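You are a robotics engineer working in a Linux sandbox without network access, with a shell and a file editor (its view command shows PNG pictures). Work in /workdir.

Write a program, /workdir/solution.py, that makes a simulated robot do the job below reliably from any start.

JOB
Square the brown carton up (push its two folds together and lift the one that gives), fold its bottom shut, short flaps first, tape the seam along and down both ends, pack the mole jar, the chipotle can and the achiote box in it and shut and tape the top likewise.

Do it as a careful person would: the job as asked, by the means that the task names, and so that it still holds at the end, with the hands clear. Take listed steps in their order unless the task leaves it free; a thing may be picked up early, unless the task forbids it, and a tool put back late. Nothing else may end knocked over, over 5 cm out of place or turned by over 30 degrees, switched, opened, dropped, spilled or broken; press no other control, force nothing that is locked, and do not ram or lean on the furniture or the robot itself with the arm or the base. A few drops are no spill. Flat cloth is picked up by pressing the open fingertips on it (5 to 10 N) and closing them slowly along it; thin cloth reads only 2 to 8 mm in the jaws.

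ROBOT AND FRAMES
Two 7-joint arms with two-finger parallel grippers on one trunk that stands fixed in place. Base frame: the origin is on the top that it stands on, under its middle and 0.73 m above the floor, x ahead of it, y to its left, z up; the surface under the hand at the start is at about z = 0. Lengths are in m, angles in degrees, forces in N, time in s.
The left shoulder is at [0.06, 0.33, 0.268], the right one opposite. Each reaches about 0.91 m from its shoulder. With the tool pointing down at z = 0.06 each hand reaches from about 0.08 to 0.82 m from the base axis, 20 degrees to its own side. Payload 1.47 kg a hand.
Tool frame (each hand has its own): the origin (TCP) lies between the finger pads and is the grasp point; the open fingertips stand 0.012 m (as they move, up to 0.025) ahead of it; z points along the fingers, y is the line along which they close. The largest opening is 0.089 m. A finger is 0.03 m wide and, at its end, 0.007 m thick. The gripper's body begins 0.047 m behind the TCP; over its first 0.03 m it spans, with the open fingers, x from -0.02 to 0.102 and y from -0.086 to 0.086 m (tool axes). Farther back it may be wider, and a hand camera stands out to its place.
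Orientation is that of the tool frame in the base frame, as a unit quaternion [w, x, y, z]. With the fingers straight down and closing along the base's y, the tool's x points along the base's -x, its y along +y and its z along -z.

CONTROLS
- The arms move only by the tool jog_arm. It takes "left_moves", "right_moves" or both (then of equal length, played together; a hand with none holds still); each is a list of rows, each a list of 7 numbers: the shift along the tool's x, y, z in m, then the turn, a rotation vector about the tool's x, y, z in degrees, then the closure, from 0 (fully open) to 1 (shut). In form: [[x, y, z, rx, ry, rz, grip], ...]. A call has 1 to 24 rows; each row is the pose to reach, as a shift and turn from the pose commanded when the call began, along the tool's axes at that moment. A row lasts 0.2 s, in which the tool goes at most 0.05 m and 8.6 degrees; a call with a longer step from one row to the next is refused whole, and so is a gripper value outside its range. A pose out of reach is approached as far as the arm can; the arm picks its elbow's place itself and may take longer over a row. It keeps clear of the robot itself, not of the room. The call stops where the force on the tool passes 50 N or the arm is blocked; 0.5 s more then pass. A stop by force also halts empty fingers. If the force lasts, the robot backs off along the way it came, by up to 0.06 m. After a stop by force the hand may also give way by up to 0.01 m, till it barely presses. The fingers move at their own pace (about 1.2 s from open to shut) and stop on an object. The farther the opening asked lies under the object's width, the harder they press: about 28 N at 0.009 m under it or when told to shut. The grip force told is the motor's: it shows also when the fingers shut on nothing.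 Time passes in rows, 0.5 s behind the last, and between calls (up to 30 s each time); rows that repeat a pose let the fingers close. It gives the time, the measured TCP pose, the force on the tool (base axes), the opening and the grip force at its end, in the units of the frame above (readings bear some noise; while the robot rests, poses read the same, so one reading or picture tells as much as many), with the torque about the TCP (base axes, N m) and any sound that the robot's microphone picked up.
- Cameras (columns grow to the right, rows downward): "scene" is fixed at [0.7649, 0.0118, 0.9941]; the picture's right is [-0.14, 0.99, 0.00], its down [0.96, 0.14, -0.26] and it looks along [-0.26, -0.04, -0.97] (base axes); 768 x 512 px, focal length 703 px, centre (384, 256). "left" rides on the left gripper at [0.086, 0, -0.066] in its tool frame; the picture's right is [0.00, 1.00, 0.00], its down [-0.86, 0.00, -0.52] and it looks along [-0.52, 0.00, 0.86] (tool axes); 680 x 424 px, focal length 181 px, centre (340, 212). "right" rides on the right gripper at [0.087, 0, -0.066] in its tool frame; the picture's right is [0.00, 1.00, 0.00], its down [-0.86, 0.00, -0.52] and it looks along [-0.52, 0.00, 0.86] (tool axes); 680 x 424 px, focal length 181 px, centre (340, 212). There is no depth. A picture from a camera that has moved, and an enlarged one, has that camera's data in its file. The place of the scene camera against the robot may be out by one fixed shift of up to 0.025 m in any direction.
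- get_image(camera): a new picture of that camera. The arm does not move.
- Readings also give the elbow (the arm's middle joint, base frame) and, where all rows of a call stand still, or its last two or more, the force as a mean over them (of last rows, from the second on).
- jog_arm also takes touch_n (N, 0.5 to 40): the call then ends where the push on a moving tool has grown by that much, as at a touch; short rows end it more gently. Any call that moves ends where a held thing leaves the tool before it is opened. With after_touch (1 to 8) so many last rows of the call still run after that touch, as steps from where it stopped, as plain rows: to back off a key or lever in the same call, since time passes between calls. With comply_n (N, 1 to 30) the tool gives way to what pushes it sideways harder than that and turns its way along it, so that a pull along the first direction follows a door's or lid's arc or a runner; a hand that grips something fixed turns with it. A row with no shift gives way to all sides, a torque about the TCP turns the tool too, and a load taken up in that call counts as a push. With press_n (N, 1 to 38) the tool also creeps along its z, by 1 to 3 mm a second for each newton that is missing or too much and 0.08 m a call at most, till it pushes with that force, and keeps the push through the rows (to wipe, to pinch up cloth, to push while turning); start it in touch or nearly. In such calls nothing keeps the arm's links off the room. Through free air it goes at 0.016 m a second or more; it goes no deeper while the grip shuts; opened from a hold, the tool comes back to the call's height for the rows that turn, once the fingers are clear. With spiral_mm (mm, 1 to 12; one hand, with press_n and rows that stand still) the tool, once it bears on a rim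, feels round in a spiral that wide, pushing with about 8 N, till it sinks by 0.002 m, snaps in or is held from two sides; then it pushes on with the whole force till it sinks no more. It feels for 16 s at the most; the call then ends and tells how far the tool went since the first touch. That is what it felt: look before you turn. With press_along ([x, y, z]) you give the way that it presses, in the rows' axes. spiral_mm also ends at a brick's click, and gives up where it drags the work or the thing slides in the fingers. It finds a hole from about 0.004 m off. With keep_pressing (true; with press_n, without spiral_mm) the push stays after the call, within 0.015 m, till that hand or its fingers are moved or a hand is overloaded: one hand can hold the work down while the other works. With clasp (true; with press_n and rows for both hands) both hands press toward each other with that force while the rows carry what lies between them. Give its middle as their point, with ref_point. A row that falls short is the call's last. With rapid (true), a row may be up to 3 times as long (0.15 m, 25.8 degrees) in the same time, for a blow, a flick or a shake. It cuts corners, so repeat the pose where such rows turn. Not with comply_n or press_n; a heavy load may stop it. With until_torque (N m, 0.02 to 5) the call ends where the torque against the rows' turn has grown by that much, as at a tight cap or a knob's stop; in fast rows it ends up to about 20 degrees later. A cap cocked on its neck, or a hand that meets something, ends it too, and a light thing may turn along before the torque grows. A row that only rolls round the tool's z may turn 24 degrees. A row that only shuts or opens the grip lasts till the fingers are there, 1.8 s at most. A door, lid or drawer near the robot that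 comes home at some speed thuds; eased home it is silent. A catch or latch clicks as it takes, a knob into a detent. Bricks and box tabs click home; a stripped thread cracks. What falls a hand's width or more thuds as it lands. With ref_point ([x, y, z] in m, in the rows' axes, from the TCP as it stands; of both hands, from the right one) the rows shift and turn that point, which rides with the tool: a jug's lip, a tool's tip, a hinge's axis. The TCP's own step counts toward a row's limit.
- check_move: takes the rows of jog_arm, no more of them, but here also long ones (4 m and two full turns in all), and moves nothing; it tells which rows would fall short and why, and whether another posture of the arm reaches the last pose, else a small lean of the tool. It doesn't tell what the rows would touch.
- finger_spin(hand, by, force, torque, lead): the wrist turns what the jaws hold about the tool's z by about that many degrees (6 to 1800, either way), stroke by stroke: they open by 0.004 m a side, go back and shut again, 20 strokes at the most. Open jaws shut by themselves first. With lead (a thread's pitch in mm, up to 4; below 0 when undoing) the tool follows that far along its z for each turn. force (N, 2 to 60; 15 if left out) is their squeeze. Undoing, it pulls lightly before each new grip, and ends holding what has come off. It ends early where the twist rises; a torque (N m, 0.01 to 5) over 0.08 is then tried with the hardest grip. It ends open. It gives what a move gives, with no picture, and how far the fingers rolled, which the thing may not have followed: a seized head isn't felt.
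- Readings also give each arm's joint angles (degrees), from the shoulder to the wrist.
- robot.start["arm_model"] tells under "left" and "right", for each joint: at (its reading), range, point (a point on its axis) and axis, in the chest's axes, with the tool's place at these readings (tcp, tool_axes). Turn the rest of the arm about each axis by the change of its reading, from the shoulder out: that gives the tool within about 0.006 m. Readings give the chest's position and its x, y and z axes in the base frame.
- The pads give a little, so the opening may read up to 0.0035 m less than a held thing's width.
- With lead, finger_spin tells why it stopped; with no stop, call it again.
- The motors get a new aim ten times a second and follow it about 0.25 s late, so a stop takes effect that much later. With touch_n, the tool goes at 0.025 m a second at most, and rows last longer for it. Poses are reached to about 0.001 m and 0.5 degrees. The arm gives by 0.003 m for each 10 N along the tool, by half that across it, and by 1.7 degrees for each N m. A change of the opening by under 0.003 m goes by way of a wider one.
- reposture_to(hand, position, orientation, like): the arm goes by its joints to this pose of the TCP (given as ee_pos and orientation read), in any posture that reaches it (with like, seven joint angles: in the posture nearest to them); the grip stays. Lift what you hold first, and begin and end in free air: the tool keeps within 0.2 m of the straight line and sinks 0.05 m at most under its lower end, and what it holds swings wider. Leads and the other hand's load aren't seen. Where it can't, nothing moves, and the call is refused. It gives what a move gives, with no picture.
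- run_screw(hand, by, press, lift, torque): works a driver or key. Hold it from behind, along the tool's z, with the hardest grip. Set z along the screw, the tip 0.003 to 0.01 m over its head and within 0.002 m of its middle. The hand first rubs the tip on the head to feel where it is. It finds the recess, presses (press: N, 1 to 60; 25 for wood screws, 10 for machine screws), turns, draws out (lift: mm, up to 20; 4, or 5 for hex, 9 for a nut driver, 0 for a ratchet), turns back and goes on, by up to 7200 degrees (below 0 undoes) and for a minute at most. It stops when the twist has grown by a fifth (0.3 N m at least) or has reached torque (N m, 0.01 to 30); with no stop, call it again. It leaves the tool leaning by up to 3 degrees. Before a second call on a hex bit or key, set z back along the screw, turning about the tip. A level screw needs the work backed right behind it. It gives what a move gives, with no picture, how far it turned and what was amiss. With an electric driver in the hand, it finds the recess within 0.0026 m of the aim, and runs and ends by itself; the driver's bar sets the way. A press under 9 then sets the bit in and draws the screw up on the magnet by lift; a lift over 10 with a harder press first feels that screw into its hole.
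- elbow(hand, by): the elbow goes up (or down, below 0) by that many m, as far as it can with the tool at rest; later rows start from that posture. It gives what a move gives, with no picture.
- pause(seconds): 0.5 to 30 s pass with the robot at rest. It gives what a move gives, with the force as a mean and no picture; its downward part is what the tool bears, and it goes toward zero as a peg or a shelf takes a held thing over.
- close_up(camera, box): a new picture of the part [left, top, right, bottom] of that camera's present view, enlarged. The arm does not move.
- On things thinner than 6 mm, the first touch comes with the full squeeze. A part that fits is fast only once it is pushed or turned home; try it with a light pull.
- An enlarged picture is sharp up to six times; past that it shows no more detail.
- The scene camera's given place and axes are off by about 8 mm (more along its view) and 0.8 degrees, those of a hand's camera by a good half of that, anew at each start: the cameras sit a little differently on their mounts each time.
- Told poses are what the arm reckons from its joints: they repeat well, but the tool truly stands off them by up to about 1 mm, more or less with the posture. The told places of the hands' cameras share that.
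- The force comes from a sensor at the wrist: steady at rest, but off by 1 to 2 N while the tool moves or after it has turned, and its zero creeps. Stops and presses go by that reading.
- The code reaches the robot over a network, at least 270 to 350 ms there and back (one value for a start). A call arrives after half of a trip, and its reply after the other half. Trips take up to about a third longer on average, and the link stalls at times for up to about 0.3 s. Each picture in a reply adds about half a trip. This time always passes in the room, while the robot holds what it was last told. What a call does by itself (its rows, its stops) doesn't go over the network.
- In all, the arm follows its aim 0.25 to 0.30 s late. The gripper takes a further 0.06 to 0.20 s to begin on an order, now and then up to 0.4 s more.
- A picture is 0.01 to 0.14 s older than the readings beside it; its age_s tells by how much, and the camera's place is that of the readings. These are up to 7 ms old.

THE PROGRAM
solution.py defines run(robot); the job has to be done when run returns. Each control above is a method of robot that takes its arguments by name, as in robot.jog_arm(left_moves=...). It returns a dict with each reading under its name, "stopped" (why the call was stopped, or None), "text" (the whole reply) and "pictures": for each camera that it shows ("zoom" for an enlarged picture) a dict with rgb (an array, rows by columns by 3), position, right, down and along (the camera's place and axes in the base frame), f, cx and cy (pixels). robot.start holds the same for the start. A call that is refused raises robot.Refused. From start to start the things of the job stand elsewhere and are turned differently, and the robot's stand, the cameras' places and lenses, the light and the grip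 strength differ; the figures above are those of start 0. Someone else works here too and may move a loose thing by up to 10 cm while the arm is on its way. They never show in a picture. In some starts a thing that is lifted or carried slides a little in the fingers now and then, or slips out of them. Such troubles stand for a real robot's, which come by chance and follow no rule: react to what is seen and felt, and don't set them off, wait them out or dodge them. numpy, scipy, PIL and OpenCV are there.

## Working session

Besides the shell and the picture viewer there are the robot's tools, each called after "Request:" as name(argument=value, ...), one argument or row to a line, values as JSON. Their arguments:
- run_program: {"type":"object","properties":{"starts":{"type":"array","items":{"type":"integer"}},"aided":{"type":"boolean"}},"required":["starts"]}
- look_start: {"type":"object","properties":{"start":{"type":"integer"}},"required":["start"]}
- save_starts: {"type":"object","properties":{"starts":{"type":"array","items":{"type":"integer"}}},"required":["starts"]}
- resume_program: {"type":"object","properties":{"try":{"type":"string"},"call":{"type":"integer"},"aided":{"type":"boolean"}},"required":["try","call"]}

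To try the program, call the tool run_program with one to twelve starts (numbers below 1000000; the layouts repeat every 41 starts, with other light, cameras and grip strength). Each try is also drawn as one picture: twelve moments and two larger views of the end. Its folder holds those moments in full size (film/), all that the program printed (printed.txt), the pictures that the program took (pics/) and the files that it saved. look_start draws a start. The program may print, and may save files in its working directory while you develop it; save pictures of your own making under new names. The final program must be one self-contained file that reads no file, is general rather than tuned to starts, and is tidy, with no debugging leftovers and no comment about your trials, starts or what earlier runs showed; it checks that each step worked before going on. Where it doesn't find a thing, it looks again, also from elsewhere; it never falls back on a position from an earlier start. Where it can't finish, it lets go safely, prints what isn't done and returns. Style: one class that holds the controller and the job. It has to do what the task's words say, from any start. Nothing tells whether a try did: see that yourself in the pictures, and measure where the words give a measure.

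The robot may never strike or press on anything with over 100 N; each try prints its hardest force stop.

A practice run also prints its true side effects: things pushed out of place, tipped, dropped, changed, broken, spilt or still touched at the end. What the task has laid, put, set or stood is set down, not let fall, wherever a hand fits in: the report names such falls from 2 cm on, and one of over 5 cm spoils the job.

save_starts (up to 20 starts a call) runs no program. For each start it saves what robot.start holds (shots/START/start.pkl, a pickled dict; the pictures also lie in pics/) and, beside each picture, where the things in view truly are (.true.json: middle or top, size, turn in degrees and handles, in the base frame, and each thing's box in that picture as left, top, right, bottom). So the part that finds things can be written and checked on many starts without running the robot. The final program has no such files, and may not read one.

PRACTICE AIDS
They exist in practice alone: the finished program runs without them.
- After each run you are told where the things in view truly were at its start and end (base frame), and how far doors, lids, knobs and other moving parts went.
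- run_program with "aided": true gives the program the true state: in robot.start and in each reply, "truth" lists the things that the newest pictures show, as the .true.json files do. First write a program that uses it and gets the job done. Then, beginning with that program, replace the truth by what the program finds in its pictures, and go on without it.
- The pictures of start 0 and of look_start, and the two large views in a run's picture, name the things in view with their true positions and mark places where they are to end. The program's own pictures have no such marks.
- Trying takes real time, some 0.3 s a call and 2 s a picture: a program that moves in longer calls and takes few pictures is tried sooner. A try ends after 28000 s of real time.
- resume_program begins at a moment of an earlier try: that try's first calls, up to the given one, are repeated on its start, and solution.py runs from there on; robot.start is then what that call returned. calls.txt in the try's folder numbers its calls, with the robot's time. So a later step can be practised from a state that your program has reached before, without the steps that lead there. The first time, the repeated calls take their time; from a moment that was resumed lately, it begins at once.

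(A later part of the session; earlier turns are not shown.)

```bash
cd /workdir; cat src/d_find.py src/f_pack.py
```

```text
    # ------------------------------------------------------------- finding

    def views(self, pictures):
        balls = [np.concatenate(part) for part in zip(*(self.standing(h) for h in HANDS))]
        return [View(picture, self.cameras[name], *balls) for name, picture in pictures.items()]

    def look(self, cameras=("scene", "left", "right")):
        return self.views({name: self.robot.get_image(camera=name)["pictures"][name] for name in cameras})

    def size(self):
        return np.ptp(SHAPES[self.form][0][0].reshape(-1, 3), axis=0)

    def outline(self, name):
        """Prisms that hold a thing."""
        if name == "tape gun":
            return [slab(0.14, 0.03, 0, 0.048), slab(0.106, 0.12, 0, 0.058, HUB - 0.007 * Y), slab(0.08, 0.07, 0, 0.056, (0.21, -0.012, 0))]
        if name == "leaflet":
            return [slab(0.01, 0.42, 0, 0.3) @ LEAFLET_LEAN.T]
        if name in GOODS:
            return [slab(*GOODS[name][:2], 0, GOODS[name][2] + CARD)]
        if name == "carton" and self.upright and self.form == "tall":
            return [*SLEEVE.clip(None, (1, 1, TALL)), slab(LONG, SHORT, 0, 0.072)]
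        length, width, height = (0.3, 0.15, 0.014) if name == "tray" else self.size()
        return [slab(length, width, 0, height)]

    def note(self, name, pose):
        """Records where a thing is, also as an obstacle."""
        self.pose[name], self.things[name] = np.array(pose, float), []
        for prism in self.outline(name):
            corners = placed(prism, pose)
            R = frame(placed(prism[1, 0], pose[:3]) - placed(prism[0, 0], pose[:3]), corners[0, 0] - corners[0, 1])
            self.things[name].append(block(corners.mean((0, 1)), R, np.ptp(corners.reshape(-1, 3) @ R, axis=0)))

    def hide(self, views, name):
        for view in views:
            for prism in self.outline(name):
                view.hide(placed(prism * (1.03, 1.03, 1), self.pose[name]))

    def spy(self, views, name, *ranges):
        """Looks for a thing in the views and records it. Tells whether it is there."""
        shape = SHAPES[self.form if name == "carton" else name]
        pose = search(views, shape, *ranges)
        mark = quality(views, shape, pose)
        self.report(name, pose, mark)  # DEV
        if mark < LEAST_QUALITY.get(name, 0.15):
            return False
        self.note(name, pose)
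        return True

    def spy_near(self, views, name, reach, pose):
        if name == "carton":
            slant = [(-30, 90, 15)] if self.form == "lying tube" else []
            return self.spy(views, name, *around(pose, reach, 0.04, 24 if reach < 0.2 else 84, 12), *slant)
        if name == "tape gun":
            hub = search(views, [(drum(0.037, 0.053, 0.055), "red", 1)], *around(placed(HUB, pose), reach + 0.05, 0.025))
            return self.spy(views, name, *around((*hub[:2], pose[2]), 0.14, 0.02, 180, 10))
        return self.spy(views, name, *around(pose, reach, 0.02, 60 * (name == "achiote box"), 60))

    def find(self, name, cameras=("scene", "left", "right")):
        """Looks for a thing near its last place and, if it is not there, all round from above."""
        for reach in (0.12, 0.4):
            views = self.look(cameras)
            for other in self.pose if name != "carton" else ():
                if other == "carton" or reach > 0.2 and other not in (name, "tray"):
                    self.hide(views, other)
            if self.spy_near(views, name, reach, self.pose[name]):
                return views
            if reach < 0.2:
                self.stand_back()
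                cameras = self.cameras
        raise Trouble(f"the {name} is not to be seen as it should be")

    def stand_back(self):
        """Takes the free hands up to where their cameras overlook the table: after each failure to other places."""
        x = max(0.5, self.pose["leaflet"][0] + 0.15) if "leaflet" in self.pose else 0.55
        apart, rise = ((0.24, 0), (0.34, 0.04), (0.16, 0.07))[self.failures % 3]
        height = (0.24 if self.form == "flat" else 0.33) + rise
        free = [h for h in HANDS if h not in self.held and not (self.holding_down and h == "left")]
        if free:
            self.reach([{h: (vec(x, -0.08 + apart * SIDE[h], height), frame(-UP, X), 0.0) for h in free}])

    def fence(self):
        """Keeps the arms from what may stand beside and behind the things on the table."""
        sides = [middle[1] + s * np.abs(R[1]) @ half for name, blocks in self.things.items()
                 if name in ("tape gun", "tray") for middle, R, half in blocks for s in (-1, 1)]
        right, left = min([-0.6] + [y - 0.09 for y in sides]), max([0.46] + [y + 0.02 for y in sides])
        self.things["table"] = [block((0.4, 0, -0.05), np.eye(3), (2, 2, 0.1))]
        self.things["room"] = [block((0.3, right - 0.1, 0.5), np.eye(3), (2, 0.2, 2)),
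                               block((0.3, left + 0.5, 0.07), np.eye(3), (1.4, 1, 0.2)),
                               block((0.3, left + 0.56, 0.1), np.eye(3), (1.4, 1, 0.28)),
                               block((0, 0, 0.5), np.eye(3), (0.08, 0.08, 1)),
                               block((-0.3, 0, 0.5), np.eye(3), (0.2, 3, 2))]

    def spy_flat(self, views):
        """Finds the flat carton and learns from it how each camera shows colours."""
        for view in views:
            table = view.sample(mesh((0.3, 0.7, 0.02), (-0.55, 0.4, 0.02), 0))
            if np.isfinite(table).any():
                view.camera.brown[:2] += np.nanpercentile(table, 40, 0)[:2] + (0.19, 0.24)
        if not self.spy(views, "carton", (0.3, 0.8, 0.03), (-0.4, 0.4, 0.03), (6, 180, 12)):
            return False
        for view in views:
            card = view.sample(placed(mesh((-0.17, 0.17, 0.02), (-0.1, 0.1, 0.02), 0.01), self.pose["carton"]))
            if np.isfinite(card).mean() > 0.2:
                view.camera.brown += np.nanmedian(card, 0)
        return True

    def survey(self):
        """Finds everything on the table, from two sides, and calibrates the cameras on the flat carton."""
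        board = (0.2, 0.55, 0.03), (-0.3, 0.3, 0.033), (-48, 49, 12)
        pictures = {name: self.robot.get_image(camera=name)["pictures"][name] for name in self.cameras} \
            if self.things else self.robot.start["pictures"]
        first, views = self.views(pictures), self.views(pictures)
        if self.spy_flat(views):
            self.hide(views, "carton")
        self.spy(views, "leaflet", *board)
        self.fence()
        self.stand_back()
        views = self.look()
        if not self.spy_flat(views):
            raise Trouble("the flat carton is not to be seen")
        pose = calibrate(views + [v for v in first if v.camera.trust == 1], self.pose["carton"])
        # The slot between the upper flaps lies toward the fold that stays on the table.
        slots = [np.nansum([np.nanmean(np.min(view.sample(placed(mesh((s - 0.012, s + 0.0121, 0.002), (-0.095, 0.1, 0.19), 0.012), pose))
                                              .reshape(2, -1, 3)[..., 2], 1)) for view in views])
                 for s in ((SHORT - LONG) / 2, (LONG - SHORT) / 2)]
        self.note("carton", pose + (0, 0, 180 * (slots[1] < slots[0] - 0.3)))
        self.report("carton", self.pose["carton"], slots[0] - slots[1])  # DEV
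        self.table_end = pose[0] + 0.04
        self.hide(views, "carton")
        if self.spy(views, "leaflet", *board):
            self.hide(views, "leaflet")
        else:
            raise Trouble("the leaflet is not to be seen")
        for name, beside in (("tape gun", None), ("achiote box", None), ("chipotle can", "achiote box"), ("mole jar", "chipotle can")):
            if not (beside and self.spy_near(views, name, 0.16, self.pose[beside]) or self.spy_near(views, name, 0.56, vec(0.45, 0, 180))):
                raise Trouble(f"the {name} is not to be seen")
            self.hide(views, name)
        self.spy(views, "tray", *around(np.median([self.pose[name] for name in GOODS], 0), 0.04, 0.008, 88, 4))
        self.fence()

    def approach(self, name, way, options=(None,), cameras=("scene", "left", "right")):
        """Brings the hands to the start of way(pose, option) and looks again. Gives the steps and the option that suits."""
        for _ in range(4):
            was = self.pose[name]
            option = self.choose(partial(way, was), options(was) if callable(options) else options,
                                 (name, "table", "tray" * (name in GOODS)), first=2 if name in GOODS else None)[0]
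            self.reach(way(was, option))
            start = dict(self.aim)
            self.find(name, cameras)
            steps = way(self.pose[name], option)
            if all(steps_between(start[h], steps[0][h], 0.03, 12) == 1 and self.aim[h] is start[h] for h in steps[0]):
                self.move(steps[:1])
                return steps, option
        raise Trouble(f"the {name} does not stay in its place")

    def off_leaflet(self, pose, margin=0.015):
        """The carton's pose, moved out as far as it takes to keep its foot off the leaflet."""
        foot, out, _ = axes_of(self.pose["leaflet"])
        short = margin - ((placed(slab(*self.size()[:2], 0, 0), pose) - foot) @ out).min()
        return pose + max(short, 0) * out

    def best_place(self, headings, *needs):
        """A pose for the carton in which the hands have room for each (way, options) that is needed."""
        now, places = self.pose["carton"], []
        rim = slab(*self.size()[:2], 0.005, 0)[0]
        rim = np.concatenate([np.linspace(a, b, 9) for a, b in zip(rim, np.roll(rim, 1, 0))])
        for (rank, turn), y, margin in product(enumerate(headings), np.arange(-0.21, 0.1, 0.03), (0.015, 0.04, 0.075, 0.11)):
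            pose = self.off_leaflet(vec(0.43 + margin, y, now[2] + wrap(turn - now[2], 180)), margin)
            crowded = sum(max(room - gap_to_blocks(placed(rim, pose), 0, self.things.get(name, [])), 0)
                          for name, room in (("tape gun", 0.09), ("tray", 0.04), *((name, 0.1) for name in GOODS)))
            far = max(norm(pose[:2] - arm.points[0, :2]) for arm in self.arm.values())
            places.append((abs(far - 0.58) + 0.2 * abs(pose[1]) + 0.012 * rank + 3 * crowded + 3 * max(pose[0] - self.table_end, 0), pose))
        places = [pose for _, pose in sorted(places, key=lambda p: p[0])]
        stay = self.form != "lying tube" and min(abs(wrap(turn - now[2], 180)) for turn in headings) < 6
        best, choice = -np.inf, None
        for pose in [now] * int(stay) + places[:8] + places[8:60:3]:
            self.note("carton", pose)
            mark = np.inf
            for way, options in needs:
                if mark > best:
                    mark = min(mark, self.choose(partial(way, pose), options, best=best)[1])
            if mark > best:
                best, choice = mark, pose
            if best > ROOMY - 0.1:
                break
        self.note("carton", now)
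        if best < 0.4: print("place", round(best, 2), choice)  # DEV
        return choice
    # ------------------------------------------------------------- packing

    @staticmethod
    def goods_grasp(name, point, out, play, lean=None, roll=0):
        """The left hand at a thing that stands at a point, with its camera toward out and its fingers this much wider."""
        height, offset, usual = GRASPS[name]
        lean = usual if lean is None else lean
        return (point + offset * out + (height + 0.02 * abs(sin(roll))) * UP, rot(out, roll) @ frame(-UP * cos(lean) - out * sin(lean), out),
                1 - (WIDTHS[name] + play) / OPENING if play else 1.0)

    @staticmethod
    def berth(name, pose):
        """Where a thing is to stand, and the side for the hand's camera.

        The three stand in a row across the middle, where the short flaps pass them when they are creased."""
        middle, along, across = axes_of(pose, left=True)
        side = {"mole jar": 1, "chipotle can": -1}.get(name)
        return (middle + 0.054 * side * across, -side * across) if side else (middle + 0.009 * along, -along)

    def pick(self, name):
        def way(pose, option):
            roll, onward, turn = option
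            grasp = self.goods_grasp(name, vec(*pose[:2], 0), rot(UP, turn + pose[2] * boxy) @ X, 0.024, roll=roll)
            return [grasp] + onward * [moved(grasp, 0.215 * UP), *(step["left"] for step in self.stow_way(name, self.pose["carton"]))]

        boxy, toward = name == "achiote box", heading(self.berth(name, self.pose["carton"])[1])
        turns = (0, 180) if boxy else [toward + turn for turn in sorted(range(-180, 180, 20), key=abs)]
        self.take("left", name, way, list(product((0, 14, -14) if boxy else (0,), (1, 0), turns)))
        self.shift("left", 0.1 * UP, step=0.015)

    def stow_way(self, name, pose, _=None, play=0):
        point, out = self.berth(name, pose)
        lean, track = GRASPS[name][2], [(0.215, 0, 0)]
        if lean:
            track = (0.215, 0.018, 15 * (name == "mole jar")), (0.125, 0.014, 2), (0.085, 0.014, 2), (0.068, 0.003, lean)
        return [{"left": self.goods_grasp(name, point + off * out + rise * UP, out, play, tilt)} for rise, off, tilt in (*track, (0.026, 0, lean))]

    def set_down(self, name):
        """Lowers a thing the last bit into its berth, lets go of it and takes the hand out of the carton."""
        if self.shift("left", -0.036 * UP, step=0.002, touch_n=4):
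            raise Trouble(f"the {name} does not reach the bottom")
        steps = self.stow_way(name, self.pose["carton"], play=0.009)[::-1]
        print("set", self.aim["left"][0] - steps[0]["left"][0], self.force("left"))  # DEV
        del self.held["left"]
        self.grip("left", steps[0]["left"][2])
        self.move(steps, step=0.015, turn=4)
        self.go("left", moved(self.aim["left"], 0.02 * UP, 0.0))

    def seen_inside(self, name):
        """How far from its berth a thing's top is seen in the carton, or None."""
        views, top = self.find("carton")[1:2], SHAPES[name][-1:]
        point, out = self.berth(name, self.pose["carton"])
        pose = search(views, top, *around((*point[:2], heading(out)), 0.03, 0.015))
        self.report(name, pose, quality(views, top, pose)); print("berth", pose[:2] - point[:2])  # DEV
        return vec(*pose[:2], 0) - point if quality(views, top, pose) > 0.45 else None

    def pack(self, name):
        way = partial(self.stow_way, name)
        if name in self.pose:
            self.set_for(PACKING, *((partial(self.stow_way, other), [None]) for other in GOODS if other in self.pose))
            self.pick(name)
            steps = self.approach("carton", way)[0]
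            try:
                if not self.move(steps[1:], step=0.008, turn=3, touch_n=4):
                    self.show("blocked")  # DEV
                    raise Trouble(f"the {name} does not go in")
                self.set_down(name)
            finally:
                if "left" not in self.held:
                    self.things.pop(name, None)
                    del self.pose[name]
        else:
            self.reach(way(self.pose["carton"], play=0.03)[:1])
        off = self.seen_inside(name)
        if off is None:
            raise Trouble(f"the {name} is not to be seen in the carton")
        if norm(off) > 0.012:
            steps = way(self.pose["carton"] + off, play=0.014)
            for step in [*steps, {"left": moved(steps[-1]["left"], -0.024 * UP)}]:
                self.come_down(step)
            self.grip("left", 1.0)
            self.held["left"] = name
            self.move(way(self.pose["carton"])[-1:], step=0.004, touch_n=6)
            self.set_down(name)

    # ------------------------------------------------------------- the job

    def steps(self):
        def shut(side):
            return [(f"set the carton straight to shut its {side}", self.face_the_gun),
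                    (f"fold the short {side} flaps", self.fold_short_flaps), (f"fold the long {side} flaps", self.fold_long_flaps),
                    (f"tape the first half of the {side} seam", self.tape_half), ("turn the carton round", self.turn_round),
                    (f"tape the second half of the {side} seam", self.tape_half)]

        return [("find the things", self.survey), ("square the carton", self.square), ("stand it bottom up", partial(self.tip_over, 0, "tube")),
                *shut("bottom"), ("lay it on its side", partial(self.tip_over, 1, "lying")), ("stand it upright", partial(self.tip_over, 2, "tall")),
                *((f"pack the {name}", partial(self.pack, name)) for name in GOODS), *shut("top"), ("take the hands away", self.stand_back)]

    def back_off(self, for_good=False):
        """Lifts the hands off the work and puts back what they hold."""
        if "carton" in self.pose:
            self.note("carton", self.pose["carton"])
        self.holding_down &= not for_good
        for hand in HANDS[self.holding_down:]:
            for _ in range(4):
                if self.hand_gap(hand, [self.aim[hand]], ("leaflet", "room")) < 0.02:
                    self.shift(hand, 0.05 * UP, step=0.01, touch_n=15)
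        for hand in list(self.held):
            self.put_back(hand)

    def attempt(self, text, *actions):
        """Tells whether the actions have worked."""
        try:
            for action in actions:
                action()
        except (Trouble, self.robot.Refused) as trouble:
            print(f"Trying to {text}: {trouble}.")
            self.trouble(text, trouble)  # DEV
            return False
        return True

    def do_job(self):
        steps = self.steps()
        for number, (text, step) in enumerate(steps):
            if not self.begin(number, text): continue  # DEV
            for self.failures in range(TRIES):
                if self.attempt(text, step):
                    break
                self.attempt("back off", partial(self.back_off, self.failures == TRIES - 1))
            else:
                self.attempt("take the hands away", self.stand_back)
                print("Not done: " + "; ".join(text for text, _ in steps[number:]) + ".")
                return
        print("The carton is packed, and taped shut at the bottom and the top.")


def run(robot):
    Packer(robot).do_job()
```

```bash
cd /workdir; sed -n 1,260p src/e_job.py
```

```text
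    # ------------------------------------------------------------ handling

    def come_down(self, step, newtons=4):
        if not self.move([step], step=0.01, turn=3, touch_n=newtons):
            raise Trouble("a hand has come down on something")

    def squeeze(self):
        """How hard the hands press toward each other."""
        return (self.force("left") - self.force("right")) @ unit(self.aim["left"][0] - self.aim["right"][0]) / 2

    def take(self, hand, name, way, options=(None,)):
        """Grips a thing. way(pose, option) gives the grasp and the poses that the arm should be able to go on to."""
        def steps(pose, option):
            path = way(pose, option)
            return [{hand: w} for w in (moved(path[0], 0.09 * UP), *path)]

        low = self.approach(name, steps, options, ("scene", hand))[0][1]
        self.come_down(low)
        self.grip(hand, 1.0)
        if abs(self.width(hand) - WIDTHS[name] + 0.001) > 0.005:
            self.move([low])
            raise Trouble(f"the fingers have missed the {name}")
        self.home.setdefault(name, (self.pose[name], low[hand]))
        self.held[hand] = name
        del self.things[name]

    def put_back(self, hand):
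        """Sets what a hand holds down where it was first taken from."""
        name = self.held[hand]
        pose, low = self.home[name]
        self.reach([{hand: moved(low, rise * UP, 1.0)} for rise in (0.1, 0)])
        self.go(hand, moved(low, 0.06 * UP, 1.0), step=0.02)
        self.go(hand, moved(low, 0, 1.0), step=0.005, touch_n=8)
        del self.held[hand], self.home[name]
        self.grip(hand, low[2])
        self.go(hand, moved(low, 0.1 * UP))
        self.note(name, pose)

    # ------------------------------------------------------------ squaring

    def fold_step(self, pose, angle, gap=0.0, rise=0.0, sink=0.0):
        """Both hands at the two folds of a carton that lies on a long wall with this pose and stands open by this angle.

        Each has an edge of a fingertip in the groove of its fold, or stands a gap off it."""
        middle, along, _ = axes_of(pose)
        lifter = "left" if along[1] > 0 else "right"
        lean = np.interp(angle, (60, 88), (7, 26))
        low = middle - (LONG / 2 + gap + CARD * sin(angle)) * along + (0.03 * sin(lean) + rise) * UP
        high = middle + (LONG / 2 + SHORT * cos(angle) + gap) * along + (CARD + SHORT * sin(angle) + rise - sink) * UP
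        half, tip = fingertip(0.75)
        R = frame(-UP * cos(22) - along * sin(22), np.cross(along, UP) * SIDE[lifter])
        return {lifter: (high - R @ vec(0, -SIDE[lifter] * half, tip), R, 0.75), OTHER[lifter]: poke(low, -along, lean, edge=-0.015)}

    @staticmethod
    def lower_wall(pose):
        """The pose of the wall on which a flat or half-open carton lies, and how far it stands open."""
        angle = 90 - pose[3] if len(pose) > 3 else 2.0
        return vec(*placed(-SHORT / 2 * cos(angle) * X, pose[:3])[:2], pose[2]), angle

    def make_room(self):
        """Slides the flat carton aside if the fingers have no room at its folds."""
        rim = slab(LONG + SHORT, 2 * TUBE, 0.008, 0)[0]
        rim = np.concatenate([np.linspace(a, b, 20) for a, b in zip(rim, np.roll(rim, 1, 0))])

        def room(pose):
            step = self.fold_step(*self.lower_wall(pose), gap=0.012)
            return min(gap_to_blocks(placed(rim, pose), 0, self.blocks(("carton", "table"))),
                       *(self.hand_gap(h, [step[h]], ("carton", "table")) for h in HANDS))

        def way(pose, goal):
            touch = [poke(placed(vec(-0.02, 0, 0.014), p), axes_of(p)[2], 0, 0.0) for p in (pose, goal)]
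            return [{"right": w} for w in (moved(touch[0], 0.14 * UP), moved(touch[0], 0.008 * UP), touch[1])]

        now = self.pose["carton"]
        print("room", room(now))  # DEV
        if room(now) > 0.004:
            return
        changes = [vec(x, y, turn) for x in (-0.04, -0.02, 0, 0.02) for y in np.arange(-0.075, 0.08, 0.015) for turn in range(-16, 17, 8)]
        goal = now + max(changes, key=lambda c: min(room(now + c), 0.014) - 0.08 * norm(c * (1, 1, 0.004)))
        print("drag", goal - now, room(goal))  # DEV
        steps = self.approach("carton", way, [goal])[0]
        self.move(steps[1:2])
        self.press("right", -UP, 7, self.force("right"), 0.0005, 0.02)
        self.go("right", moved(steps[2]["right"], (self.aim["right"][0] - steps[2]["right"][0]) * UP), step=0.008, turn=2)
        self.shift("right", 0.08 * UP)
        self.note("carton", goal)

    def raising(self, pose, end):
        """Steps that come down at the folds and open the carton till it lies square with the pose end."""
        wall, start = self.lower_wall(pose)
        steps = [self.fold_step(wall, start, 0.012, 0.13), self.fold_step(wall, start, 0.012, 0.002)]
        for share in np.linspace(0.05, 1, 14):
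            angle = start + (88 - start) * share
            steps.append(self.fold_step(wall + (end - wall) * share ** 2, angle, np.interp(angle, (8, 45, 88), (-0.014, -0.004, 0.0))))
        return steps

    def raise_walls(self):
        """Pushes the two folds together and lifts the one that gives, till the carton lies square."""
        form, self.form = self.form, "lying tube"
        end = self.best_place(TIPPING, *self.clasp_needs(partial(self.tipping, *self.tips()[0])))
        self.form = form
        self.note("carton", self.pose["carton"])
        steps = self.approach("carton", self.raising, [end])[0]
        wall, start = self.lower_wall(self.pose["carton"])
        self.move([self.fold_step(wall, start, 0.012, 0.025)])
        self.come_down(steps[1], 5)
        rest = self.squeeze()
        self.move([self.fold_step(wall, start, -0.007)], step=0.004)
        if start < 10:
            if self.squeeze() - rest < 3:
                raise Trouble("the fingers have missed the folds")
            self.move([self.fold_step(wall, 7, -0.014), self.fold_step(wall, 7, -0.02 - 0.003 * self.failures)], step=0.003)
            self.show("pushed")  # DEV
        del self.things["carton"]
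        if not (self.move(steps[3:9], step=0.012, touch_n=12) and self.move(steps[9:], step=0.012)):
            self.move([self.fold_step(wall, start, -0.007), steps[1]], step=0.012)
            raise Trouble("the fold does not give")
        self.form = "lying tube"
        self.note("carton", (*end, 0))
        self.show("up")  # DEV

    def crease_folds(self, overbend):
        """Bends the lying carton past square by its upper fold, so that it springs back to square."""
        wall = self.pose["carton"][:3]
        lifter, stay = self.fold_step(wall, 90)

        def bent(angle):
            return self.fold_step(wall, angle, (CARD - 0.005 * cos(angle)) / sin(angle), sink=np.interp(angle, (90, 125), (0.009, 0.006)))[lifter]

        self.go(lifter, bent(90), step=0.002)
        self.show("press")  # DEV
        self.shift(stay, 0.1 * UP - 0.08 * axes_of(wall)[1])
        self.shift(stay, 0.14 * UP - 0.04 * axes_of(wall)[1])
        self.go(lifter, *map(bent, np.linspace(90, overbend, 8)), step=0.012)
        self.call("pause", seconds=10)
        self.show("bent")  # DEV
        self.go(lifter, *map(bent, np.linspace(overbend, 90, 8)), step=0.012)
        self.show("back")  # DEV
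        self.shift(lifter, 0.05 * UP + 0.02 * axes_of(wall)[1], step=0.01)

    def square(self):
        if self.failures:
            self.form = "lying tube"
            self.find("carton")
            if self.pose["carton"][3] > 81:
                self.form = "flat"
                self.note("carton", self.pose["carton"][:3])
        if self.form == "flat":
            self.make_room()
        self.raise_walls()
        self.crease_folds(145 + 2 * self.failures)
        self.find("carton")
        if abs(self.pose["carton"][3]) > 9:
            raise Trouble("the carton does not stay square")

    # ------------------------------------------------- turning with two hands

    @staticmethod
    def clasp_way(course, hand, pose, style):
        """One hand's steps to come down beside the carton, clasp it, take it along a course and let go.

        course(pose) gives its track of (middle, heading, roll), the half of its length and the tool's least lean."""
        track, half, lean = course(pose)

        def step(point, turn, roll, gap, rise=0.0):
            along = rot(UP, turn) @ X
            return {hand: poke(point + SIDE[hand] * (half + gap) * along + rise * UP, SIDE[hand] * along,
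                               lean + style[1], 0.5, rot(along, -roll - style[0]), -0.015)}

        return ([step(*track[0], 0.03, 0.05), step(*track[0], 0.016)] + [step(*w, -0.008) for w in track]
                + [step(*track[-1], 0.02), step(*track[-1], 0.035, 0.05)])

    def clasp_needs(self, course):
        return [(partial(self.clasp_way, course, hand), STYLES) for hand in HANDS]

    def carry(self, course, form, goal):
        """Clasps the carton between both hands and takes it along a course, at whose end it has this form and pose."""
        def way(pose, styles):
            return [{**left, **right} for left, right in zip(*(self.clasp_way(course, h, pose, s) for h, s in zip(HANDS, styles)))]

        def options(pose):
            return [[self.choose(partial(one, pose), styles)[0] for one, styles in self.clasp_needs(course)]]

        steps, option = self.approach("carton", way, options)
        self.come_down(steps[1])
        rest = self.squeeze()
        try:
            self.move(steps[2:3], step=0.005)
            print("clasp", option, round(self.squeeze() - rest, 1))  # DEV
            if self.squeeze() - rest < 3:
                raise Trouble("the hands have missed the carton")
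            del self.things["carton"]
            there = self.move(steps[3:-3], step=0.02, turn=5)
            if not there and steps_between(self.aim["left"], steps[-3]["left"], 0.02, 5) > 3:
                self.move([{h: moved(self.aim[h], -0.005 * UP) for h in HANDS}], step=0.002)
                raise Trouble("the carton was stopped on its way")
            self.form = form
            self.note("carton", goal)
            self.move(steps[-3:-2], step=0.002)
            self.show("carried %.1f" % (self.squeeze() - rest))  # DEV
        finally:
            apart = unit((self.aim["left"][0] - self.aim["right"][0]) * (1, 1, 0))
            self.move([{h: moved(self.aim[h], 0.028 * SIDE[h] * apart) for h in HANDS}], step=0.008)
            self.move([{h: moved(self.aim[h], 0.015 * SIDE[h] * apart + 0.05 * UP) for h in HANDS}])

    def tips(self):
        """The three quarter turns: which way round, the carton's half depth and height before, and where it is clasped."""
        return ((np.sign(sin(self.pose["carton"][2])), TUBE, FLANK, (0, 0.006)),
                (-1, FLANK, TALL / 2, (0, 0.035)), (-1, TALL / 2, FLANK, (-0.024, 0)))

    @staticmethod
    def tipping(way_round, depth, height, hold, pose):
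        """The course of a quarter turn about the carton's length: its far side goes up if way_round is 1, down if it is -1.

        hold is where the hands clasp its ends: away from the robot and up, from their middle."""
        (middle, along, across), track = axes_of(pose, left=True), []
        for share, rise in ((0, 0), *((s, 0.008) for s in np.linspace(0, 1, 10)), (1, 0.001)):
            angle = 90 * share * way_round
            point = middle + (height * cos(angle) + depth * abs(sin(angle)) + rise) * UP
            track.append((point + rot(along, -angle) @ (hold[0] * across + hold[1] * UP), heading(along), angle - 45 * way_round))
        return track, END, 29 + abs(sum(pose[3:]))

    def tip_over(self, number, form):
        if self.form != form:
            if number:
                self.set_for(TIPPING, *(need for tip in self.tips()[number:] for need in self.clasp_needs(partial(self.tipping, *tip))))
            self.carry(partial(self.tipping, *self.tips()[number]), form, self.pose["carton"][:3])
        self.upright = number == 2
        self.find("carton")

    def swivel(self, goal):
        """Turns and shifts the carton on the table to this pose, in as many holds as it takes."""
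        height, lean = {"tube": (0.15, 28), "low": (0.075, 16), "lying": (0.14, 16)}.get(self.form, (0.075, 28) if self.upright else (0.155, 16))
        for _ in range(6):
            now = self.pose["carton"][2]
            sense = np.sign(goal[2] - now)
            skew = 90 + wrap(now - 90 + np.clip(goal[2] - now, -16, 16) / 2, 90) - np.clip(goal[2] - now, -16, 16) / 2 - now
            last = abs(goal[2] + skew - 90) < 50
            end = self.off_leaflet(vec(*goal[:2], goal[2] if last else 90 + 45 * sense - skew))

            def course(pose):
                track = [(self.off_leaflet(pose + (end - pose) * share, 0.012) if share else pose, rise)
                         for share, rise in ((0, 0), *((s, 0.005) for s in np.linspace(0, 1, 9)), (1, 0))]
                return [(vec(*p[:2], height + rise), p[2] + skew, 0) for p, rise in track], self.size()[int(abs(wrap(skew, 180)) > 45)] / 2, lean

            self.carry(course, self.form, end)
            if last:
                return
        raise Trouble("the carton does not turn")

    def set_for(self, headings, *needs, near=None):
        """Moves the carton, if need be, to where the hands have room for what is needed; near picks which way round."""
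        goal = self.best_place(headings, *needs).copy()
        if near is not None:
            goal[2] += 180 * round((near - goal[2]) / 180)
        if (goal != self.pose["carton"]).any():
            self.swivel(goal)

    # ------------------------------------------------------------- folding
```

```bash
cd /workdir; sed -n 261,470p src/e_job.py; cat dev/harness.py
```

```text
    def deck(self):
        """The height of the side that is being shut."""
        return LOW if self.upright else TALL

    def short_flap_way(self, start, end, radius, pose, roll):
        middle, along, across = axes_of(pose, left=True)

        def step(angle, off=0.0, rise=0.0):
            edge, lean = 0.015 if angle > 75 else -0.015, np.interp(angle, (0, 65), (2, 15))
            out = END - CARD / 2 - (radius - edge) * sin(angle) + (CARD / 2 + off) * cos(angle)
            up = self.deck() - 0.006 + (radius - edge) * cos(angle) + (CARD / 2 + off) * sin(angle) + rise
            point = middle + sin(roll) * (0.1 * across + 0.006 * UP) + up * UP
            return {h: poke(point + SIDE[h] * out * along, SIDE[h] * along, lean, 1.0, rot(along, -roll), edge) for h in HANDS}

        return [step(start, 0.022, 0.05), step(start, 0.018), *map(step, np.linspace(start, end, 11)), step(110), step(90), step(80, 0, 0.1)]

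    def bend_short_flaps(self, start, end, radius, seconds):
        """Takes both short flaps from one angle to another with the fingertips, holds them there and lets go."""
        steps = self.approach("carton", partial(self.short_flap_way, start, end, radius), (0, 12, 24))[0]
        self.come_down(steps[1], 6)
        bent = self.move(steps[2:-3], step=0.006, touch_n=14)
        self.call("pause", seconds=seconds if bent else 0.5)
        pushes = {h: self.force(h) for h in HANDS}
        self.show("shorts")  # DEV
        if not bent:
            raise Trouble("something is in the way of a short flap")
        self.move(steps[-3:], step=0.015)
        self.call("pause", seconds=0.5)
        self.show("shorts %.1f %.1f" % tuple(norm(pushes[h] - self.force(h)) for h in HANDS))  # DEV
        if min(norm(pushes[h] - self.force(h)) for h in HANDS) < 0.8:
            raise Trouble("a hand has missed its short flap")
        self.form = "low trough" if self.upright else "tall trough"

    def fold_short_flaps(self):
        """Folds the short flaps in, then creases them so far that they spring back to level."""
        if "trough" not in self.form:
            self.bend_short_flaps(0, 115, 0.062, 1)
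        self.bend_short_flaps(65, 150, 0.076, 15)

    def hold_pose(self, pose, rise=0.0, opened=1.0):
        """The left hand with a finger on each long flap or, before it has opened, with both on the far one."""
        middle, along, across = axes_of(pose, left=True)
        point = middle + 0.05 * along + 0.03 * (1 - opened) * across + (self.deck() + rise) * UP
        return poke(point, along, 42, 1 - 0.7 * opened, edge=0.015)

    def long_flap_way(self, pose, _=None):
        middle, along, across = axes_of(pose, left=True)

        def step(angle, off=0.0, rise=0.0):
            off += CARD / 2 + 0.007 * cos(angle)
            radius = np.interp(angle, (30, 90), (0.064, 0.057))
            out, up = FLANK - CARD / 2 - radius * sin(angle) + off * cos(angle), radius * cos(angle) + off * sin(angle) + rise
            return {h: poke(middle + s * along + SIDE[h] * out * across + (self.deck() - CARD / 2 + up) * UP, SIDE[h] * along, 42, edge=0.015)
                    for h, s in zip(HANDS, (0.05, -0.004))}

        return [step(0, 0.03, 0.05), step(0, 0.022)] + [step(a, -0.004 * sin(a)) for a in range(0, 91, 10)]

    def fold_long_flaps(self):
        """Bends both long flaps in and leaves the left hand holding them down."""
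        steps = self.approach("carton", self.long_flap_way)[0]
        pose = self.pose["carton"]
        self.come_down(steps[1])
        if not self.move(steps[2:], step=0.008, touch_n=18):
            self.show("jam")  # DEV
            self.move(steps[4::-1], step=0.015)
            self.bend_short_flaps(65, 155, 0.076, 30)
            raise Trouble("the long flaps catch on the short ones")
        self.show("longs")  # DEV
        self.form = "low" if self.upright else "tall"
        self.note("carton", pose)
        along = axes_of(pose, left=True)[1]
        for opened in (0.25, 0.5, 0.75, 1):
            place, R, grip = self.hold_pose(pose, 0.003 * opened - 0.001, opened)
            self.go("left", (place, rot(along, 5) @ R, grip))
        self.go("left", self.hold_pose(pose, -0.007), step=0.002, turn=2)
        self.holding_down = True
        self.shift("right", 0.02 * UP, step=0.005)
        self.shift("right", 0.04 * UP - 0.03 * along)
        if not 4 < self.force("left")[2] < 25:
            self.let_go()
            raise Trouble("the left hand does not hold the long flaps down")
        self.show("held")  # DEV

    def hold_down(self):
        self.approach("carton", lambda pose, _: [{"left": self.hold_pose(pose, rise)} for rise in (0.08, 0)])
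        self.come_down({"left": self.hold_pose(self.pose["carton"], 0.012)}, 5)
        if self.go("left", self.hold_pose(self.pose["carton"], -0.01), step=0.004, touch_n=5):
            raise Trouble("the left hand has missed the carton")
        self.go("left", self.hold_pose(self.pose["carton"], -0.007), step=0.003)
        self.holding_down = True

    def let_go(self):
        along = axes_of(self.pose["carton"], left=True)[1]
        self.holding_down = False
        self.go("left", moved(self.aim["left"], 0.025 * UP), moved(self.aim["left"], 0.08 * UP + 0.1 * along + 0.05 * X + 0.05 * Y))

    # -------------------------------------------------------------- taping

    @staticmethod
    def gun_grasp(pose, _=None):
        return [(placed(vec(GUN_GRIP, 0, 0.037), pose), frame(-UP, -axes_of(pose)[1]), 0.35)]

    def handle_in_hand(self):
        """The pixels of the right hand's camera that the gun's red handle covers."""
        view = self.look(("right",))[0]
        count, labels, sizes, _ = cv2.connectedComponentsWithStats(np.uint8(view.colour("red") > 0))
        return labels == 1 + np.argmax(sizes[1:, cv2.CC_STAT_AREA]) if count > 1 else labels > 0

    def take_gun(self):
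        """Brings the gun to the start of a strip, and makes sure that it still lies in the fingers as it was gripped."""
        self.take("right", "tape gun", self.gun_grasp)
        gripped = self.handle_in_hand()
        self.shift("right", 0.1 * UP, step=0.012)
        self.reach(self.strip_way(self.pose["carton"]))
        now = self.handle_in_hand()
        print("handle", gripped.sum(), now.sum(), round((gripped ^ now).sum() / max(gripped.sum(), 1), 3))  # DEV
        if (gripped ^ now).sum() > 9.25 * gripped.sum():
            raise Trouble("the tape gun has slid in the fingers")

    def roller_at(self, along_seam, height, pose=None):
        """The right hand with the gun upright and its roller at this place over the carton's middle line."""
        middle, along, across = axes_of(self.pose["carton"] if pose is None else pose, left=True)
        R = rot(across, 8) @ frame(across, UP)
        return middle + along_seam * along + (self.deck() + height) * UP - R @ ROLLER, R, 1.0

    def strip_way(self, pose, _=None):
        wall = -END - ROLLER_RADIUS
        track = (wall - 0.03, 0.04), (wall - 0.008, -0.046 if self.upright else -0.052), (wall, 0.02), (0.035, 0.012), (0.06, 0.13)
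        return [{"right": self.roller_at(*w, pose)} for w in track]

    def roll(self, by, press, newtons, rest, give, most):
        """Presses the roller on the carton and rolls it on, as long as the carton is not pushed away."""
        if not self.press("right", press, newtons, rest, give, most):
            raise Trouble("the roller does not bear on the carton")
        self.shift("right", by, step=0.0045)
        print("roll", (self.force("right") - rest).round(1), len(self.sounds))  # DEV
        if (rest - self.force("right")) @ unit(by) > 4:
            self.shift("right", -0.01 * unit(by) - 0.01 * press)
            raise Trouble("the roller has caught on something")

    def lay_strip(self):
        """Rolls tape up the carton's right end and along the seam to past its middle, and draws the gun off."""
        along, wall, steps = axes_of(self.pose["carton"], left=True)[1], -END - ROLLER_RADIUS, self.strip_way(self.pose["carton"])
        self.move(steps[1:2], step=0.015)
        self.call("pause", seconds=0.5)
        rest, self.sounds = self.force("right"), []
        for _ in range(2):
            self.roll(0.018 * UP, along, 4.5, rest, 0.002, 0.04)
        self.press("right", along, 4.5, rest, 0.002, 0.01)
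        self.go("right", self.roller_at(wall - 0.006, -0.008), self.roller_at(wall, 0.026), self.roller_at(0.018 - END, 0.024), step=0.008)
        self.roll(0.04 * along, -UP, 7, rest, 0.0006, 0.035)
        if "rip" not in self.sounds:
            raise Trouble("no tape comes off the roll")
        self.let_go()
        for _ in range(2):
            self.roll(0.05 * along, -UP, 7, rest, 0.0006, 0.01)
        self.go("right", self.roller_at(0.035, 0.03), steps[-1]["right"], step=0.015)

    def face_the_end(self):
        """Takes the right hand to where its camera sees the carton's right end and its seam."""
        def way(roll):
            middle, along, _ = axes_of(self.pose["carton"], left=True)
            return [{"right": poke(middle - (END + 0.03) * along + (self.deck() + 0.05) * UP, -along, 12, 0.0, rot(along, -roll))}]

        self.reach(way(self.choose(way, ROLLS, ("carton",))[0]))

    def check_strip(self):
        """Looks whether the tape's colour shows all along the strip, on both sides of the seam."""
        self.face_the_end()
        views = self.find("carton")
        middle, along, across = axes_of(self.pose["carton"], left=True)
        wall = [middle - END * along + (self.deck() - down) * UP for down in (0.05, 0.032, 0.012)]
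        top = [middle + s * along + self.deck() * UP for s in np.arange(-0.112, 0.015, 0.02)]
        points, shows = np.array(wall + top)[:, None, None] + vec((-0.012, -0.042), (0.012, 0.042))[..., None] * across, 0
        for view in views:
            tones = np.mean([view.sample(points + d * across) for d in (-0.003, 0, 0.003)], 0)
            contrast = np.nan_to_num(np.abs(tones[:, :, 0] - tones[:, :, 1])[..., :2].sum(-1))
            contrast[:len(wall)] *= (view.place - middle) @ along < -END - 0.03
            shows = np.maximum(shows, contrast)
        print("tape", np.int32(100 * shows.min(1)))  # DEV
        if shows.min() < 0.09:
            raise Trouble("the tape has not stuck all along")

    def tape_half(self):
        if self.holding_down:
            self.face_the_end()
            self.find("carton")
        else:
            self.hold_down()
        self.take_gun()
        self.lay_strip()
        self.put_back("right")
        self.check_strip()
        self.taped_at = self.pose["carton"][2]

    def face_the_gun(self):
        self.set_for(TAPING, (self.strip_way, [None]), (self.long_flap_way, [None]), (partial(self.short_flap_way, 0, 150, 0.07), (0, 12, 24)))

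    def turn_round(self):
        self.set_for(TAPING, (self.strip_way, [None]), near=self.taped_at - 180)



import sys, pickle, os, time, traceback
sys.path.insert(0, '/workdir/dev'); sys.path.insert(0, '/workdir')
from lib import Log, proj, V, lookat, readlog
np.set_printoptions(precision=3, suppress=True, linewidth=160)
say = print; _out = []
def print(*a, **k):
    if not _out: _out.append(open('out.txt', 'w'))
    say(*a, **k, file=_out[0], flush=True)
class Dev(Packer):
    """Packer with logging, state snapshots (for resume) and truth helpers."""
    def __init__(s, robot, state=None):
        r = Log(robot); r.start = dict(robot.start); s.aided = 'truth' in r.start
        if 'left_ee_pos' not in r.start: r.start = dict(r.pause(seconds=0.5))
        r.start.setdefault('arm_model', pickle.load(open('/workdir/shots/0/start.pkl', 'rb'))['arm_model'])
        Packer.__init__(s, r); s.T = {}
        if state:
            d = pickle.load(open('/workdir/runs/%s/state_%s.pkl' % state, 'rb')); r.n += d.pop('n'); d.pop('aided'); s.__dict__.update(d)
    def mark(s, name, text=''):
        d = {k: v for k, v in s.__dict__.items() if k not in ('robot', 'reply', 'arm')}; d['n'] = s.robot.n; d['_reply'] = {k: v for k, v in s.reply.items() if k != 'pictures'}
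        pickle.dump(d, open('state_%s.pkl' % name, 'wb')); print('==', name, text, 'call', s.robot.n, 't=%.0f' % s.reply['time'])
    def look(s, cameras=("scene", "left", "right")):
        R = {c: s.robot.get_image(camera=c) for c in cameras}
        s.T = {t['name'].replace('brown carton ', ''): t for r in R.values() for t in r.get('truth', [])}
        pickle.dump((s.cameras, s.pose, s.form, [np.concatenate(p) for p in zip(*(s.standing(h) for h in HANDS))], list(cameras), s.T, {c: R[c]['pictures'][c] for c in R}), open('look_%d.pkl' % s.robot.n, 'wb'))
        return s.views({c: R[c]['pictures'][c] for c in R})
    def report(s, name, pose, mark):
        T = s.T; t = None
        if name == 'carton':
            for a, b, k in (('right wall', 'left wall', 0), ('back wall', 'front wall', 90)):
                if a in T and b in T: t = V(*np.add(T[a]['centre'], T[b]['centre'])[:2] / 2, heading(np.subtract(T[a]['centre'], T[b]['centre'])) + k)
            if t is None and 'inside' in T:
                i = T['inside']
                if s.form == 'flat': t = V(*(i['top'] + rot(UP, i['yaw'] - 90) @ V(-.045, .085, 0))[:2], i['yaw'])
                elif 'lying' not in s.form: t = V(*i['top'][:2], i['yaw'])
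        elif name == 'tape gun' and 'red tape gun' in T: g = T['red tape gun']; t = V(*(g['centre'] + rot(UP, g['yaw']) @ V(-.092, -.017, 0))[:2], g['yaw'])
        elif name in T: t = V(*T[name]['centre'][:2], T[name]['yaw'] if 'box' in name else pose[2])
        print(' see', name.split()[-1], '%.3f %.3f %.0f' % tuple(pose[:3]), *np.round(pose[3:]), 'q%.2f' % mark, '' if t is None else 'err %.0f %.0f %.1f' % (*(1e3 * (pose[:2] - t[:2])), wrap(pose[2] - t[2], 180)))
    def show(s, tag=''):
        T = {t['name'].replace('brown carton ', ''): t for t in s.robot.get_image(camera='scene').get('truth', [])} if s.aided else {}
        w = [t['now'] if 'back' not in n else round(180 - t['now'], 1) for n, t in T.items() if 'wall' in n]
        print(' ', tag, *w[:1], ' '.join('%s%s=%.0f' % (n[0].upper(), n.split()[1][0], t['now']) for n, t in sorted(T.items()) if 'flap' in n and abs(t['now']) > 1.5), 'F', s.force('left').round(1), s.force('right').round(1))
    def peek(s, cam, P, half):
        c = s.robot.get_image(camera=cam)['pictures'][cam]
        u = proj(c, P); r = half * c['f'] / ((np.array(P) - c['position']) @ c['along'])
        box = [max(0, int(u[0] - 1.6 * r)), max(0, int(u[1] - r)), min(int(2 * c['cx']), int(u[0] + 1.6 * r)), min(int(2 * c['cy']), int(u[1] + r))]
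        try: return s.robot.close_up(camera=cam, box=box)
        except s.robot.Refused as e: print('peek', box, e)
    def begin(s, k, text):
        if s.span[0] <= k <= s.span[1] + 1: s.step = k; s.mark(k, text)
        return s.span[0] <= k <= s.span[1]
    def trouble(s, text, e):
        where = '>'.join(x.name for x in traceback.extract_tb(e.__traceback__)[2:]); print('TROUBLE', s.robot.n, where); say('[%d] call %d: %s (%s)' % (s.step, s.robot.n, str(e)[:70], where[-50:]))
    def play(s, first=0, last=99):
        s.span = first, last
        if first == 0: pickle.dump(s.robot.start, open('start.pkl', 'wb'))
        s.do_job(); say('last step', s.step)
```

```bash
cd /workdir; sed -n '/== 13/,$p' runs/041_start3/out.txt | head -70; echo; grep -h handle runs/041_start*/out.txt; grep -h "shorts [0-9]*\.[0-9] [0-9]" runs/041_start*/out.txt | cut -c1-22 | tr '\n' ' '; echo; grep -h clasp runs/041_start*/out.txt | awk '{print $NF}' | tr '\n' ' '; echo; grep -h carried runs/041_start*/out.txt | awk '{print $2}' | tr '\n' ' '
```

```text
== 13 pack the achiote box call 376 t=669
 see box 0.560 0.285 263 q0.80 err -0 -2 -0.2
 see carton 0.501 -0.034 -75 q0.86 err -2 2 0.5
set [-0.002  0.001 -0.023] [ 0.1 -0.1  0.1]
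 see carton 0.500 -0.032 -74 q0.85 err -3 4 0.9
 see box 0.497 -0.024 -73 q0.93 err -0 0 1.6
berth [-0.    -0.001]
== 14 set the carton straight to shut its top call 399 t=714
 see carton 0.501 -0.036 -77 q0.74 err -2 -0 -1.5
 see carton 0.503 -0.037 -76 q0.84 err -0 -1 -0.4
 see carton 0.502 -0.041 -77 q0.73 err -1 -5 -1.5
 see carton 0.502 -0.036 -76 q0.84 err -1 -0 -0.5
 see carton 0.501 -0.039 -78 q0.73 err -2 -3 -2.5
 see carton 0.503 -0.037 -76 q0.84 err -0 -1 -0.6
 see carton 0.502 -0.042 -77 q0.73 err -1 -6 -1.9
 see carton 0.503 -0.037 -76 q0.84 err -0 -1 -0.4
Trying to set the carton straight to shut its top: the carton does not stay in its place.
TROUBLE 462 set_for>swivel>carry>approach
swing left [   3.    3.    9.  109. -153.  -50.  -80.] [  17.6    2.6   -6.2  109.8 -151.5  -49.5  -82. ] None
 see carton 0.501 -0.040 -78 q0.74 err -2 -4 -2.3
 see carton 0.502 -0.036 -76 q0.86 err -1 0 -0.4
 see carton 0.500 -0.039 -77 q0.73 err -3 -3 -2.0
 see carton 0.502 -0.036 -76 q0.86 err -1 -0 -0.4
 see carton 0.503 -0.039 -75 q0.74 err -0 -3 0.1
 see carton 0.502 -0.036 -76 q0.86 err -1 -0 -0.4
 see carton 0.500 -0.038 -77 q0.71 err -3 -2 -2.0
 see carton 0.502 -0.036 -76 q0.86 err -1 0 -0.4
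Trying to set the carton straight to shut its top: the carton does not stay in its place.
TROUBLE 529 set_for>swivel>carry>approach
 see carton 0.502 -0.038 -76 q0.73 err -1 -2 -0.3
 see carton 0.501 -0.036 -75 q0.77 err -2 -0 -0.1
 see carton 0.501 -0.040 -77 q0.73 err -2 -4 -1.9
 see carton 0.501 -0.036 -76 q0.77 err -2 0 -0.3
 see carton 0.502 -0.040 -77 q0.73 err -1 -4 -1.5
 see carton 0.501 -0.036 -75 q0.77 err -2 -0 -0.1
 see carton 0.501 -0.039 -78 q0.74 err -2 -3 -2.7
 see carton 0.501 -0.035 -76 q0.77 err -2 1 -0.3
Trying to set the carton straight to shut its top: the carton does not stay in its place.
TROUBLE 600 set_for>swivel>carry>approach
 see carton 0.500 -0.038 -77 q0.73 err -3 -2 -1.9
swing left [  3.   2.  11. 142.  57.  38.  86.] [ 18.    1.8  -3.8 142.2  57.5  38.8  85.8] None
swing left [ -8.   2.   5. 104.  24.  52.  47.] [  8.6   2.2 -11.5 104.1  24.7  52.1  47. ] None
 see carton 0.502 -0.037 -76 q0.84 err -1 -1 -0.4
 see carton 0.501 -0.039 -78 q0.74 err -2 -3 -2.7
 see carton 0.503 -0.037 -76 q0.84 err -0 -1 -0.6
 see carton 0.500 -0.040 -77 q0.73 err -3 -4 -1.8
 see carton 0.502 -0.036 -76 q0.84 err -1 -0 -0.5
 see carton 0.501 -0.039 -77 q0.73 err -2 -3 -2.2
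 see carton 0.502 -0.037 -76 q0.84 err -1 -1 -0.3
Trying to set the carton straight to shut its top: the carton does not stay in its place.
TROUBLE 667 set_for>swivel>carry>approach
 see carton 0.501 -0.040 -78 q0.73 err -2 -4 -2.5
 see carton 0.502 -0.036 -76 q0.86 err -1 -0 -0.5
 see carton 0.501 -0.039 -76 q0.73 err -2 -3 -1.2
 see carton 0.502 -0.036 -76 q0.86 err -1 -0 -0.4
 see carton 0.501 -0.038 -77 q0.73 err -2 -2 -1.4
 see carton 0.502 -0.036 -76 q0.85 err -1 -0 -0.4
 see carton 0.501 -0.041 -78 q0.73 err -2 -5 -2.5
 see carton 0.502 -0.036 -76 q0.86 err -1 0 -0.4
Trying to set the carton straight to shut its top: the carton does not stay in its place.
TROUBLE 724 set_for>swivel>carry>approach
Not done: set the carton straight to shut its top; fold the short top flaps; fold the long top flaps; tape the first half of the top seam; turn the carton round; tape the second half of the top seam; take the hands away.

handle 1517 1351 0.336
handle 1508 1358 0.399
handle 1589 1559 0.278
handle 1567 1546 0.274
handle 1555 1478 0.385
handle 1643 1504 0.397
handle 1429 1201 0.381
handle 1339 1244 0.261
handle 1365 1546 0.467
handle 1327 1250 0.293
handle 1415 1230 0.341
handle 1340 1187 0.316
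handle 1274 1147 0.506
  shorts 3.9 4.2 89.0    shorts 2.3 2.7 88.9    shorts 4.9 4.0 89.3    shorts 2.4 2.4 89.1    shorts 4.2 4.1 88.3    shorts 2.6 2.8 88.3    shorts 3.8 3.8 88.5    shorts 2.4 2.5 88.2    shorts 4.0 4.1 87.9    shorts 2.8 2.8 87.9    shorts 4.5 3.7 89.1    shorts 2.5 2.3 89.0  
12.2 12.4 12.7 14.7 11.3 9.9 12.9 12.0 12.6 13.2 13.2 12.0 10.9 11.1 13.0 10.1 11.2 10.8 12.2 12.3 12.1 12.1 12.9 12.3 11.5 9.8 12.8 10.7 11.0 10.6 12.5 13.7 14.1 13.4 13.7 14.2 11.9 11.5 
11.8 10.5 11.6 11.7 11.8 9.8 11.8 11.2 10.0 12.4 12.1 13.5 11.8 10.9 11.5 11.5 11.1 9.3 12.6 11.5 8.8 11.5 11.9 13.0 11.6 10.2 10.7 10.0 9.9 9.5 13.1 12.9 10.4 10.8 12.2 14.7 12.6 10.8 
```

```bash
cd /workdir; cat dev/refind.py; cat dev/relook.py; ls runs/041_start3/look_4* | head -12
```

```text
import sys; sys.path.insert(0,'/workdir/dev')
from relook import *
import time
ns,d=dry.make(27)
run=sys.argv[1]
for n in [int(a) for a in sys.argv[3:]] or sorted(int(f.split('_')[-1][:-4]) for f in glob.glob(f'/workdir/runs/{run}/look*')):
    views,d.pose,d.form,T,pics=getlook(ns,run,n); name=sys.argv[2]; t=time.process_time()
    d.report=lambda name,pose,q: print(n,d.form,pose,round(q,2),T.get('inside',{}).get('top'),T.get('inside',{}).get('yaw'),'cpu %.1f'%(time.process_time()-t))
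    was=d.pose[name]; d.spy_near(views,name,.12,was)
overlay(ns,views,pics,ns['SHAPES'][d.form if name=='carton' else name],[d.pose[name],was],ns['SHAPES'][d.form if name=='carton' else name][0][1],w=500)
"""relook.py RUN N [form]: redo the vision of a saved look"""
import sys,glob,json; sys.path.insert(0,'/workdir/dev')
from why import *
from lib import loadpic
def getlook(ns,run,n):
    cams,pose,form,balls,names,T=pickle.load(open(f'/workdir/runs/{run}/look_{n}.pkl','rb'))[:6]
    pics=pickle.load(open(f'/workdir/runs/{run}/look_{n}.pkl','rb'))[6]
    return [ns['View'](pics[c],cams[c],*balls) for c in names],pose,form,T,pics
def overlay(ns,views,pics,shape,poses,colour='brown',w=640):
    import cv2
    out=[]
    for v,p in zip(views,pics.values()):
        im=np.array(p['rgb'])[...,::-1].copy(); m=np.uint8(127+127*v.colour(colour))[...,None].repeat(3,2)
        for pose,col in zip(poses,((0,255,0),(0,0,255))):
            for prisms,_,_ in shape:
                for pr in prisms.reshape(-1,*prisms.shape[-3:]):
                    px=v.project(ns['placed'](pr,pose).reshape(-1,3))[0].clip(-5000,5000)
                    for x in (im,m): cv2.polylines(x,[cv2.convexHull(np.int32(px))],True,col,1)
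        out.append(np.hstack([cv2.resize(x,(w,int(w*x.shape[0]/x.shape[1])),interpolation=cv2.INTER_AREA) for x in (im,m)]))
    cv2.imwrite('/tmp/m.png',np.vstack(out))
runs/041_start3/look_408.pkl
runs/041_start3/look_415.pkl
runs/041_start3/look_423.pkl
runs/041_start3/look_431.pkl
runs/041_start3/look_439.pkl
runs/041_start3/look_447.pkl
runs/041_start3/look_455.pkl
runs/041_start3/look_462.pkl
runs/041_start3/look_471.pkl
runs/041_start3/look_48.pkl
runs/041_start3/look_480.pkl
runs/041_start3/look_488.pkl
```

```bash
cd /workdir; python3 dev/refind.py 041_start3 carton 408
```

```text
408 tall [  0.501  -0.036 -76.794] 0.74 [0.502, -0.034, 0.008] -75.0 cpu 0.2
```

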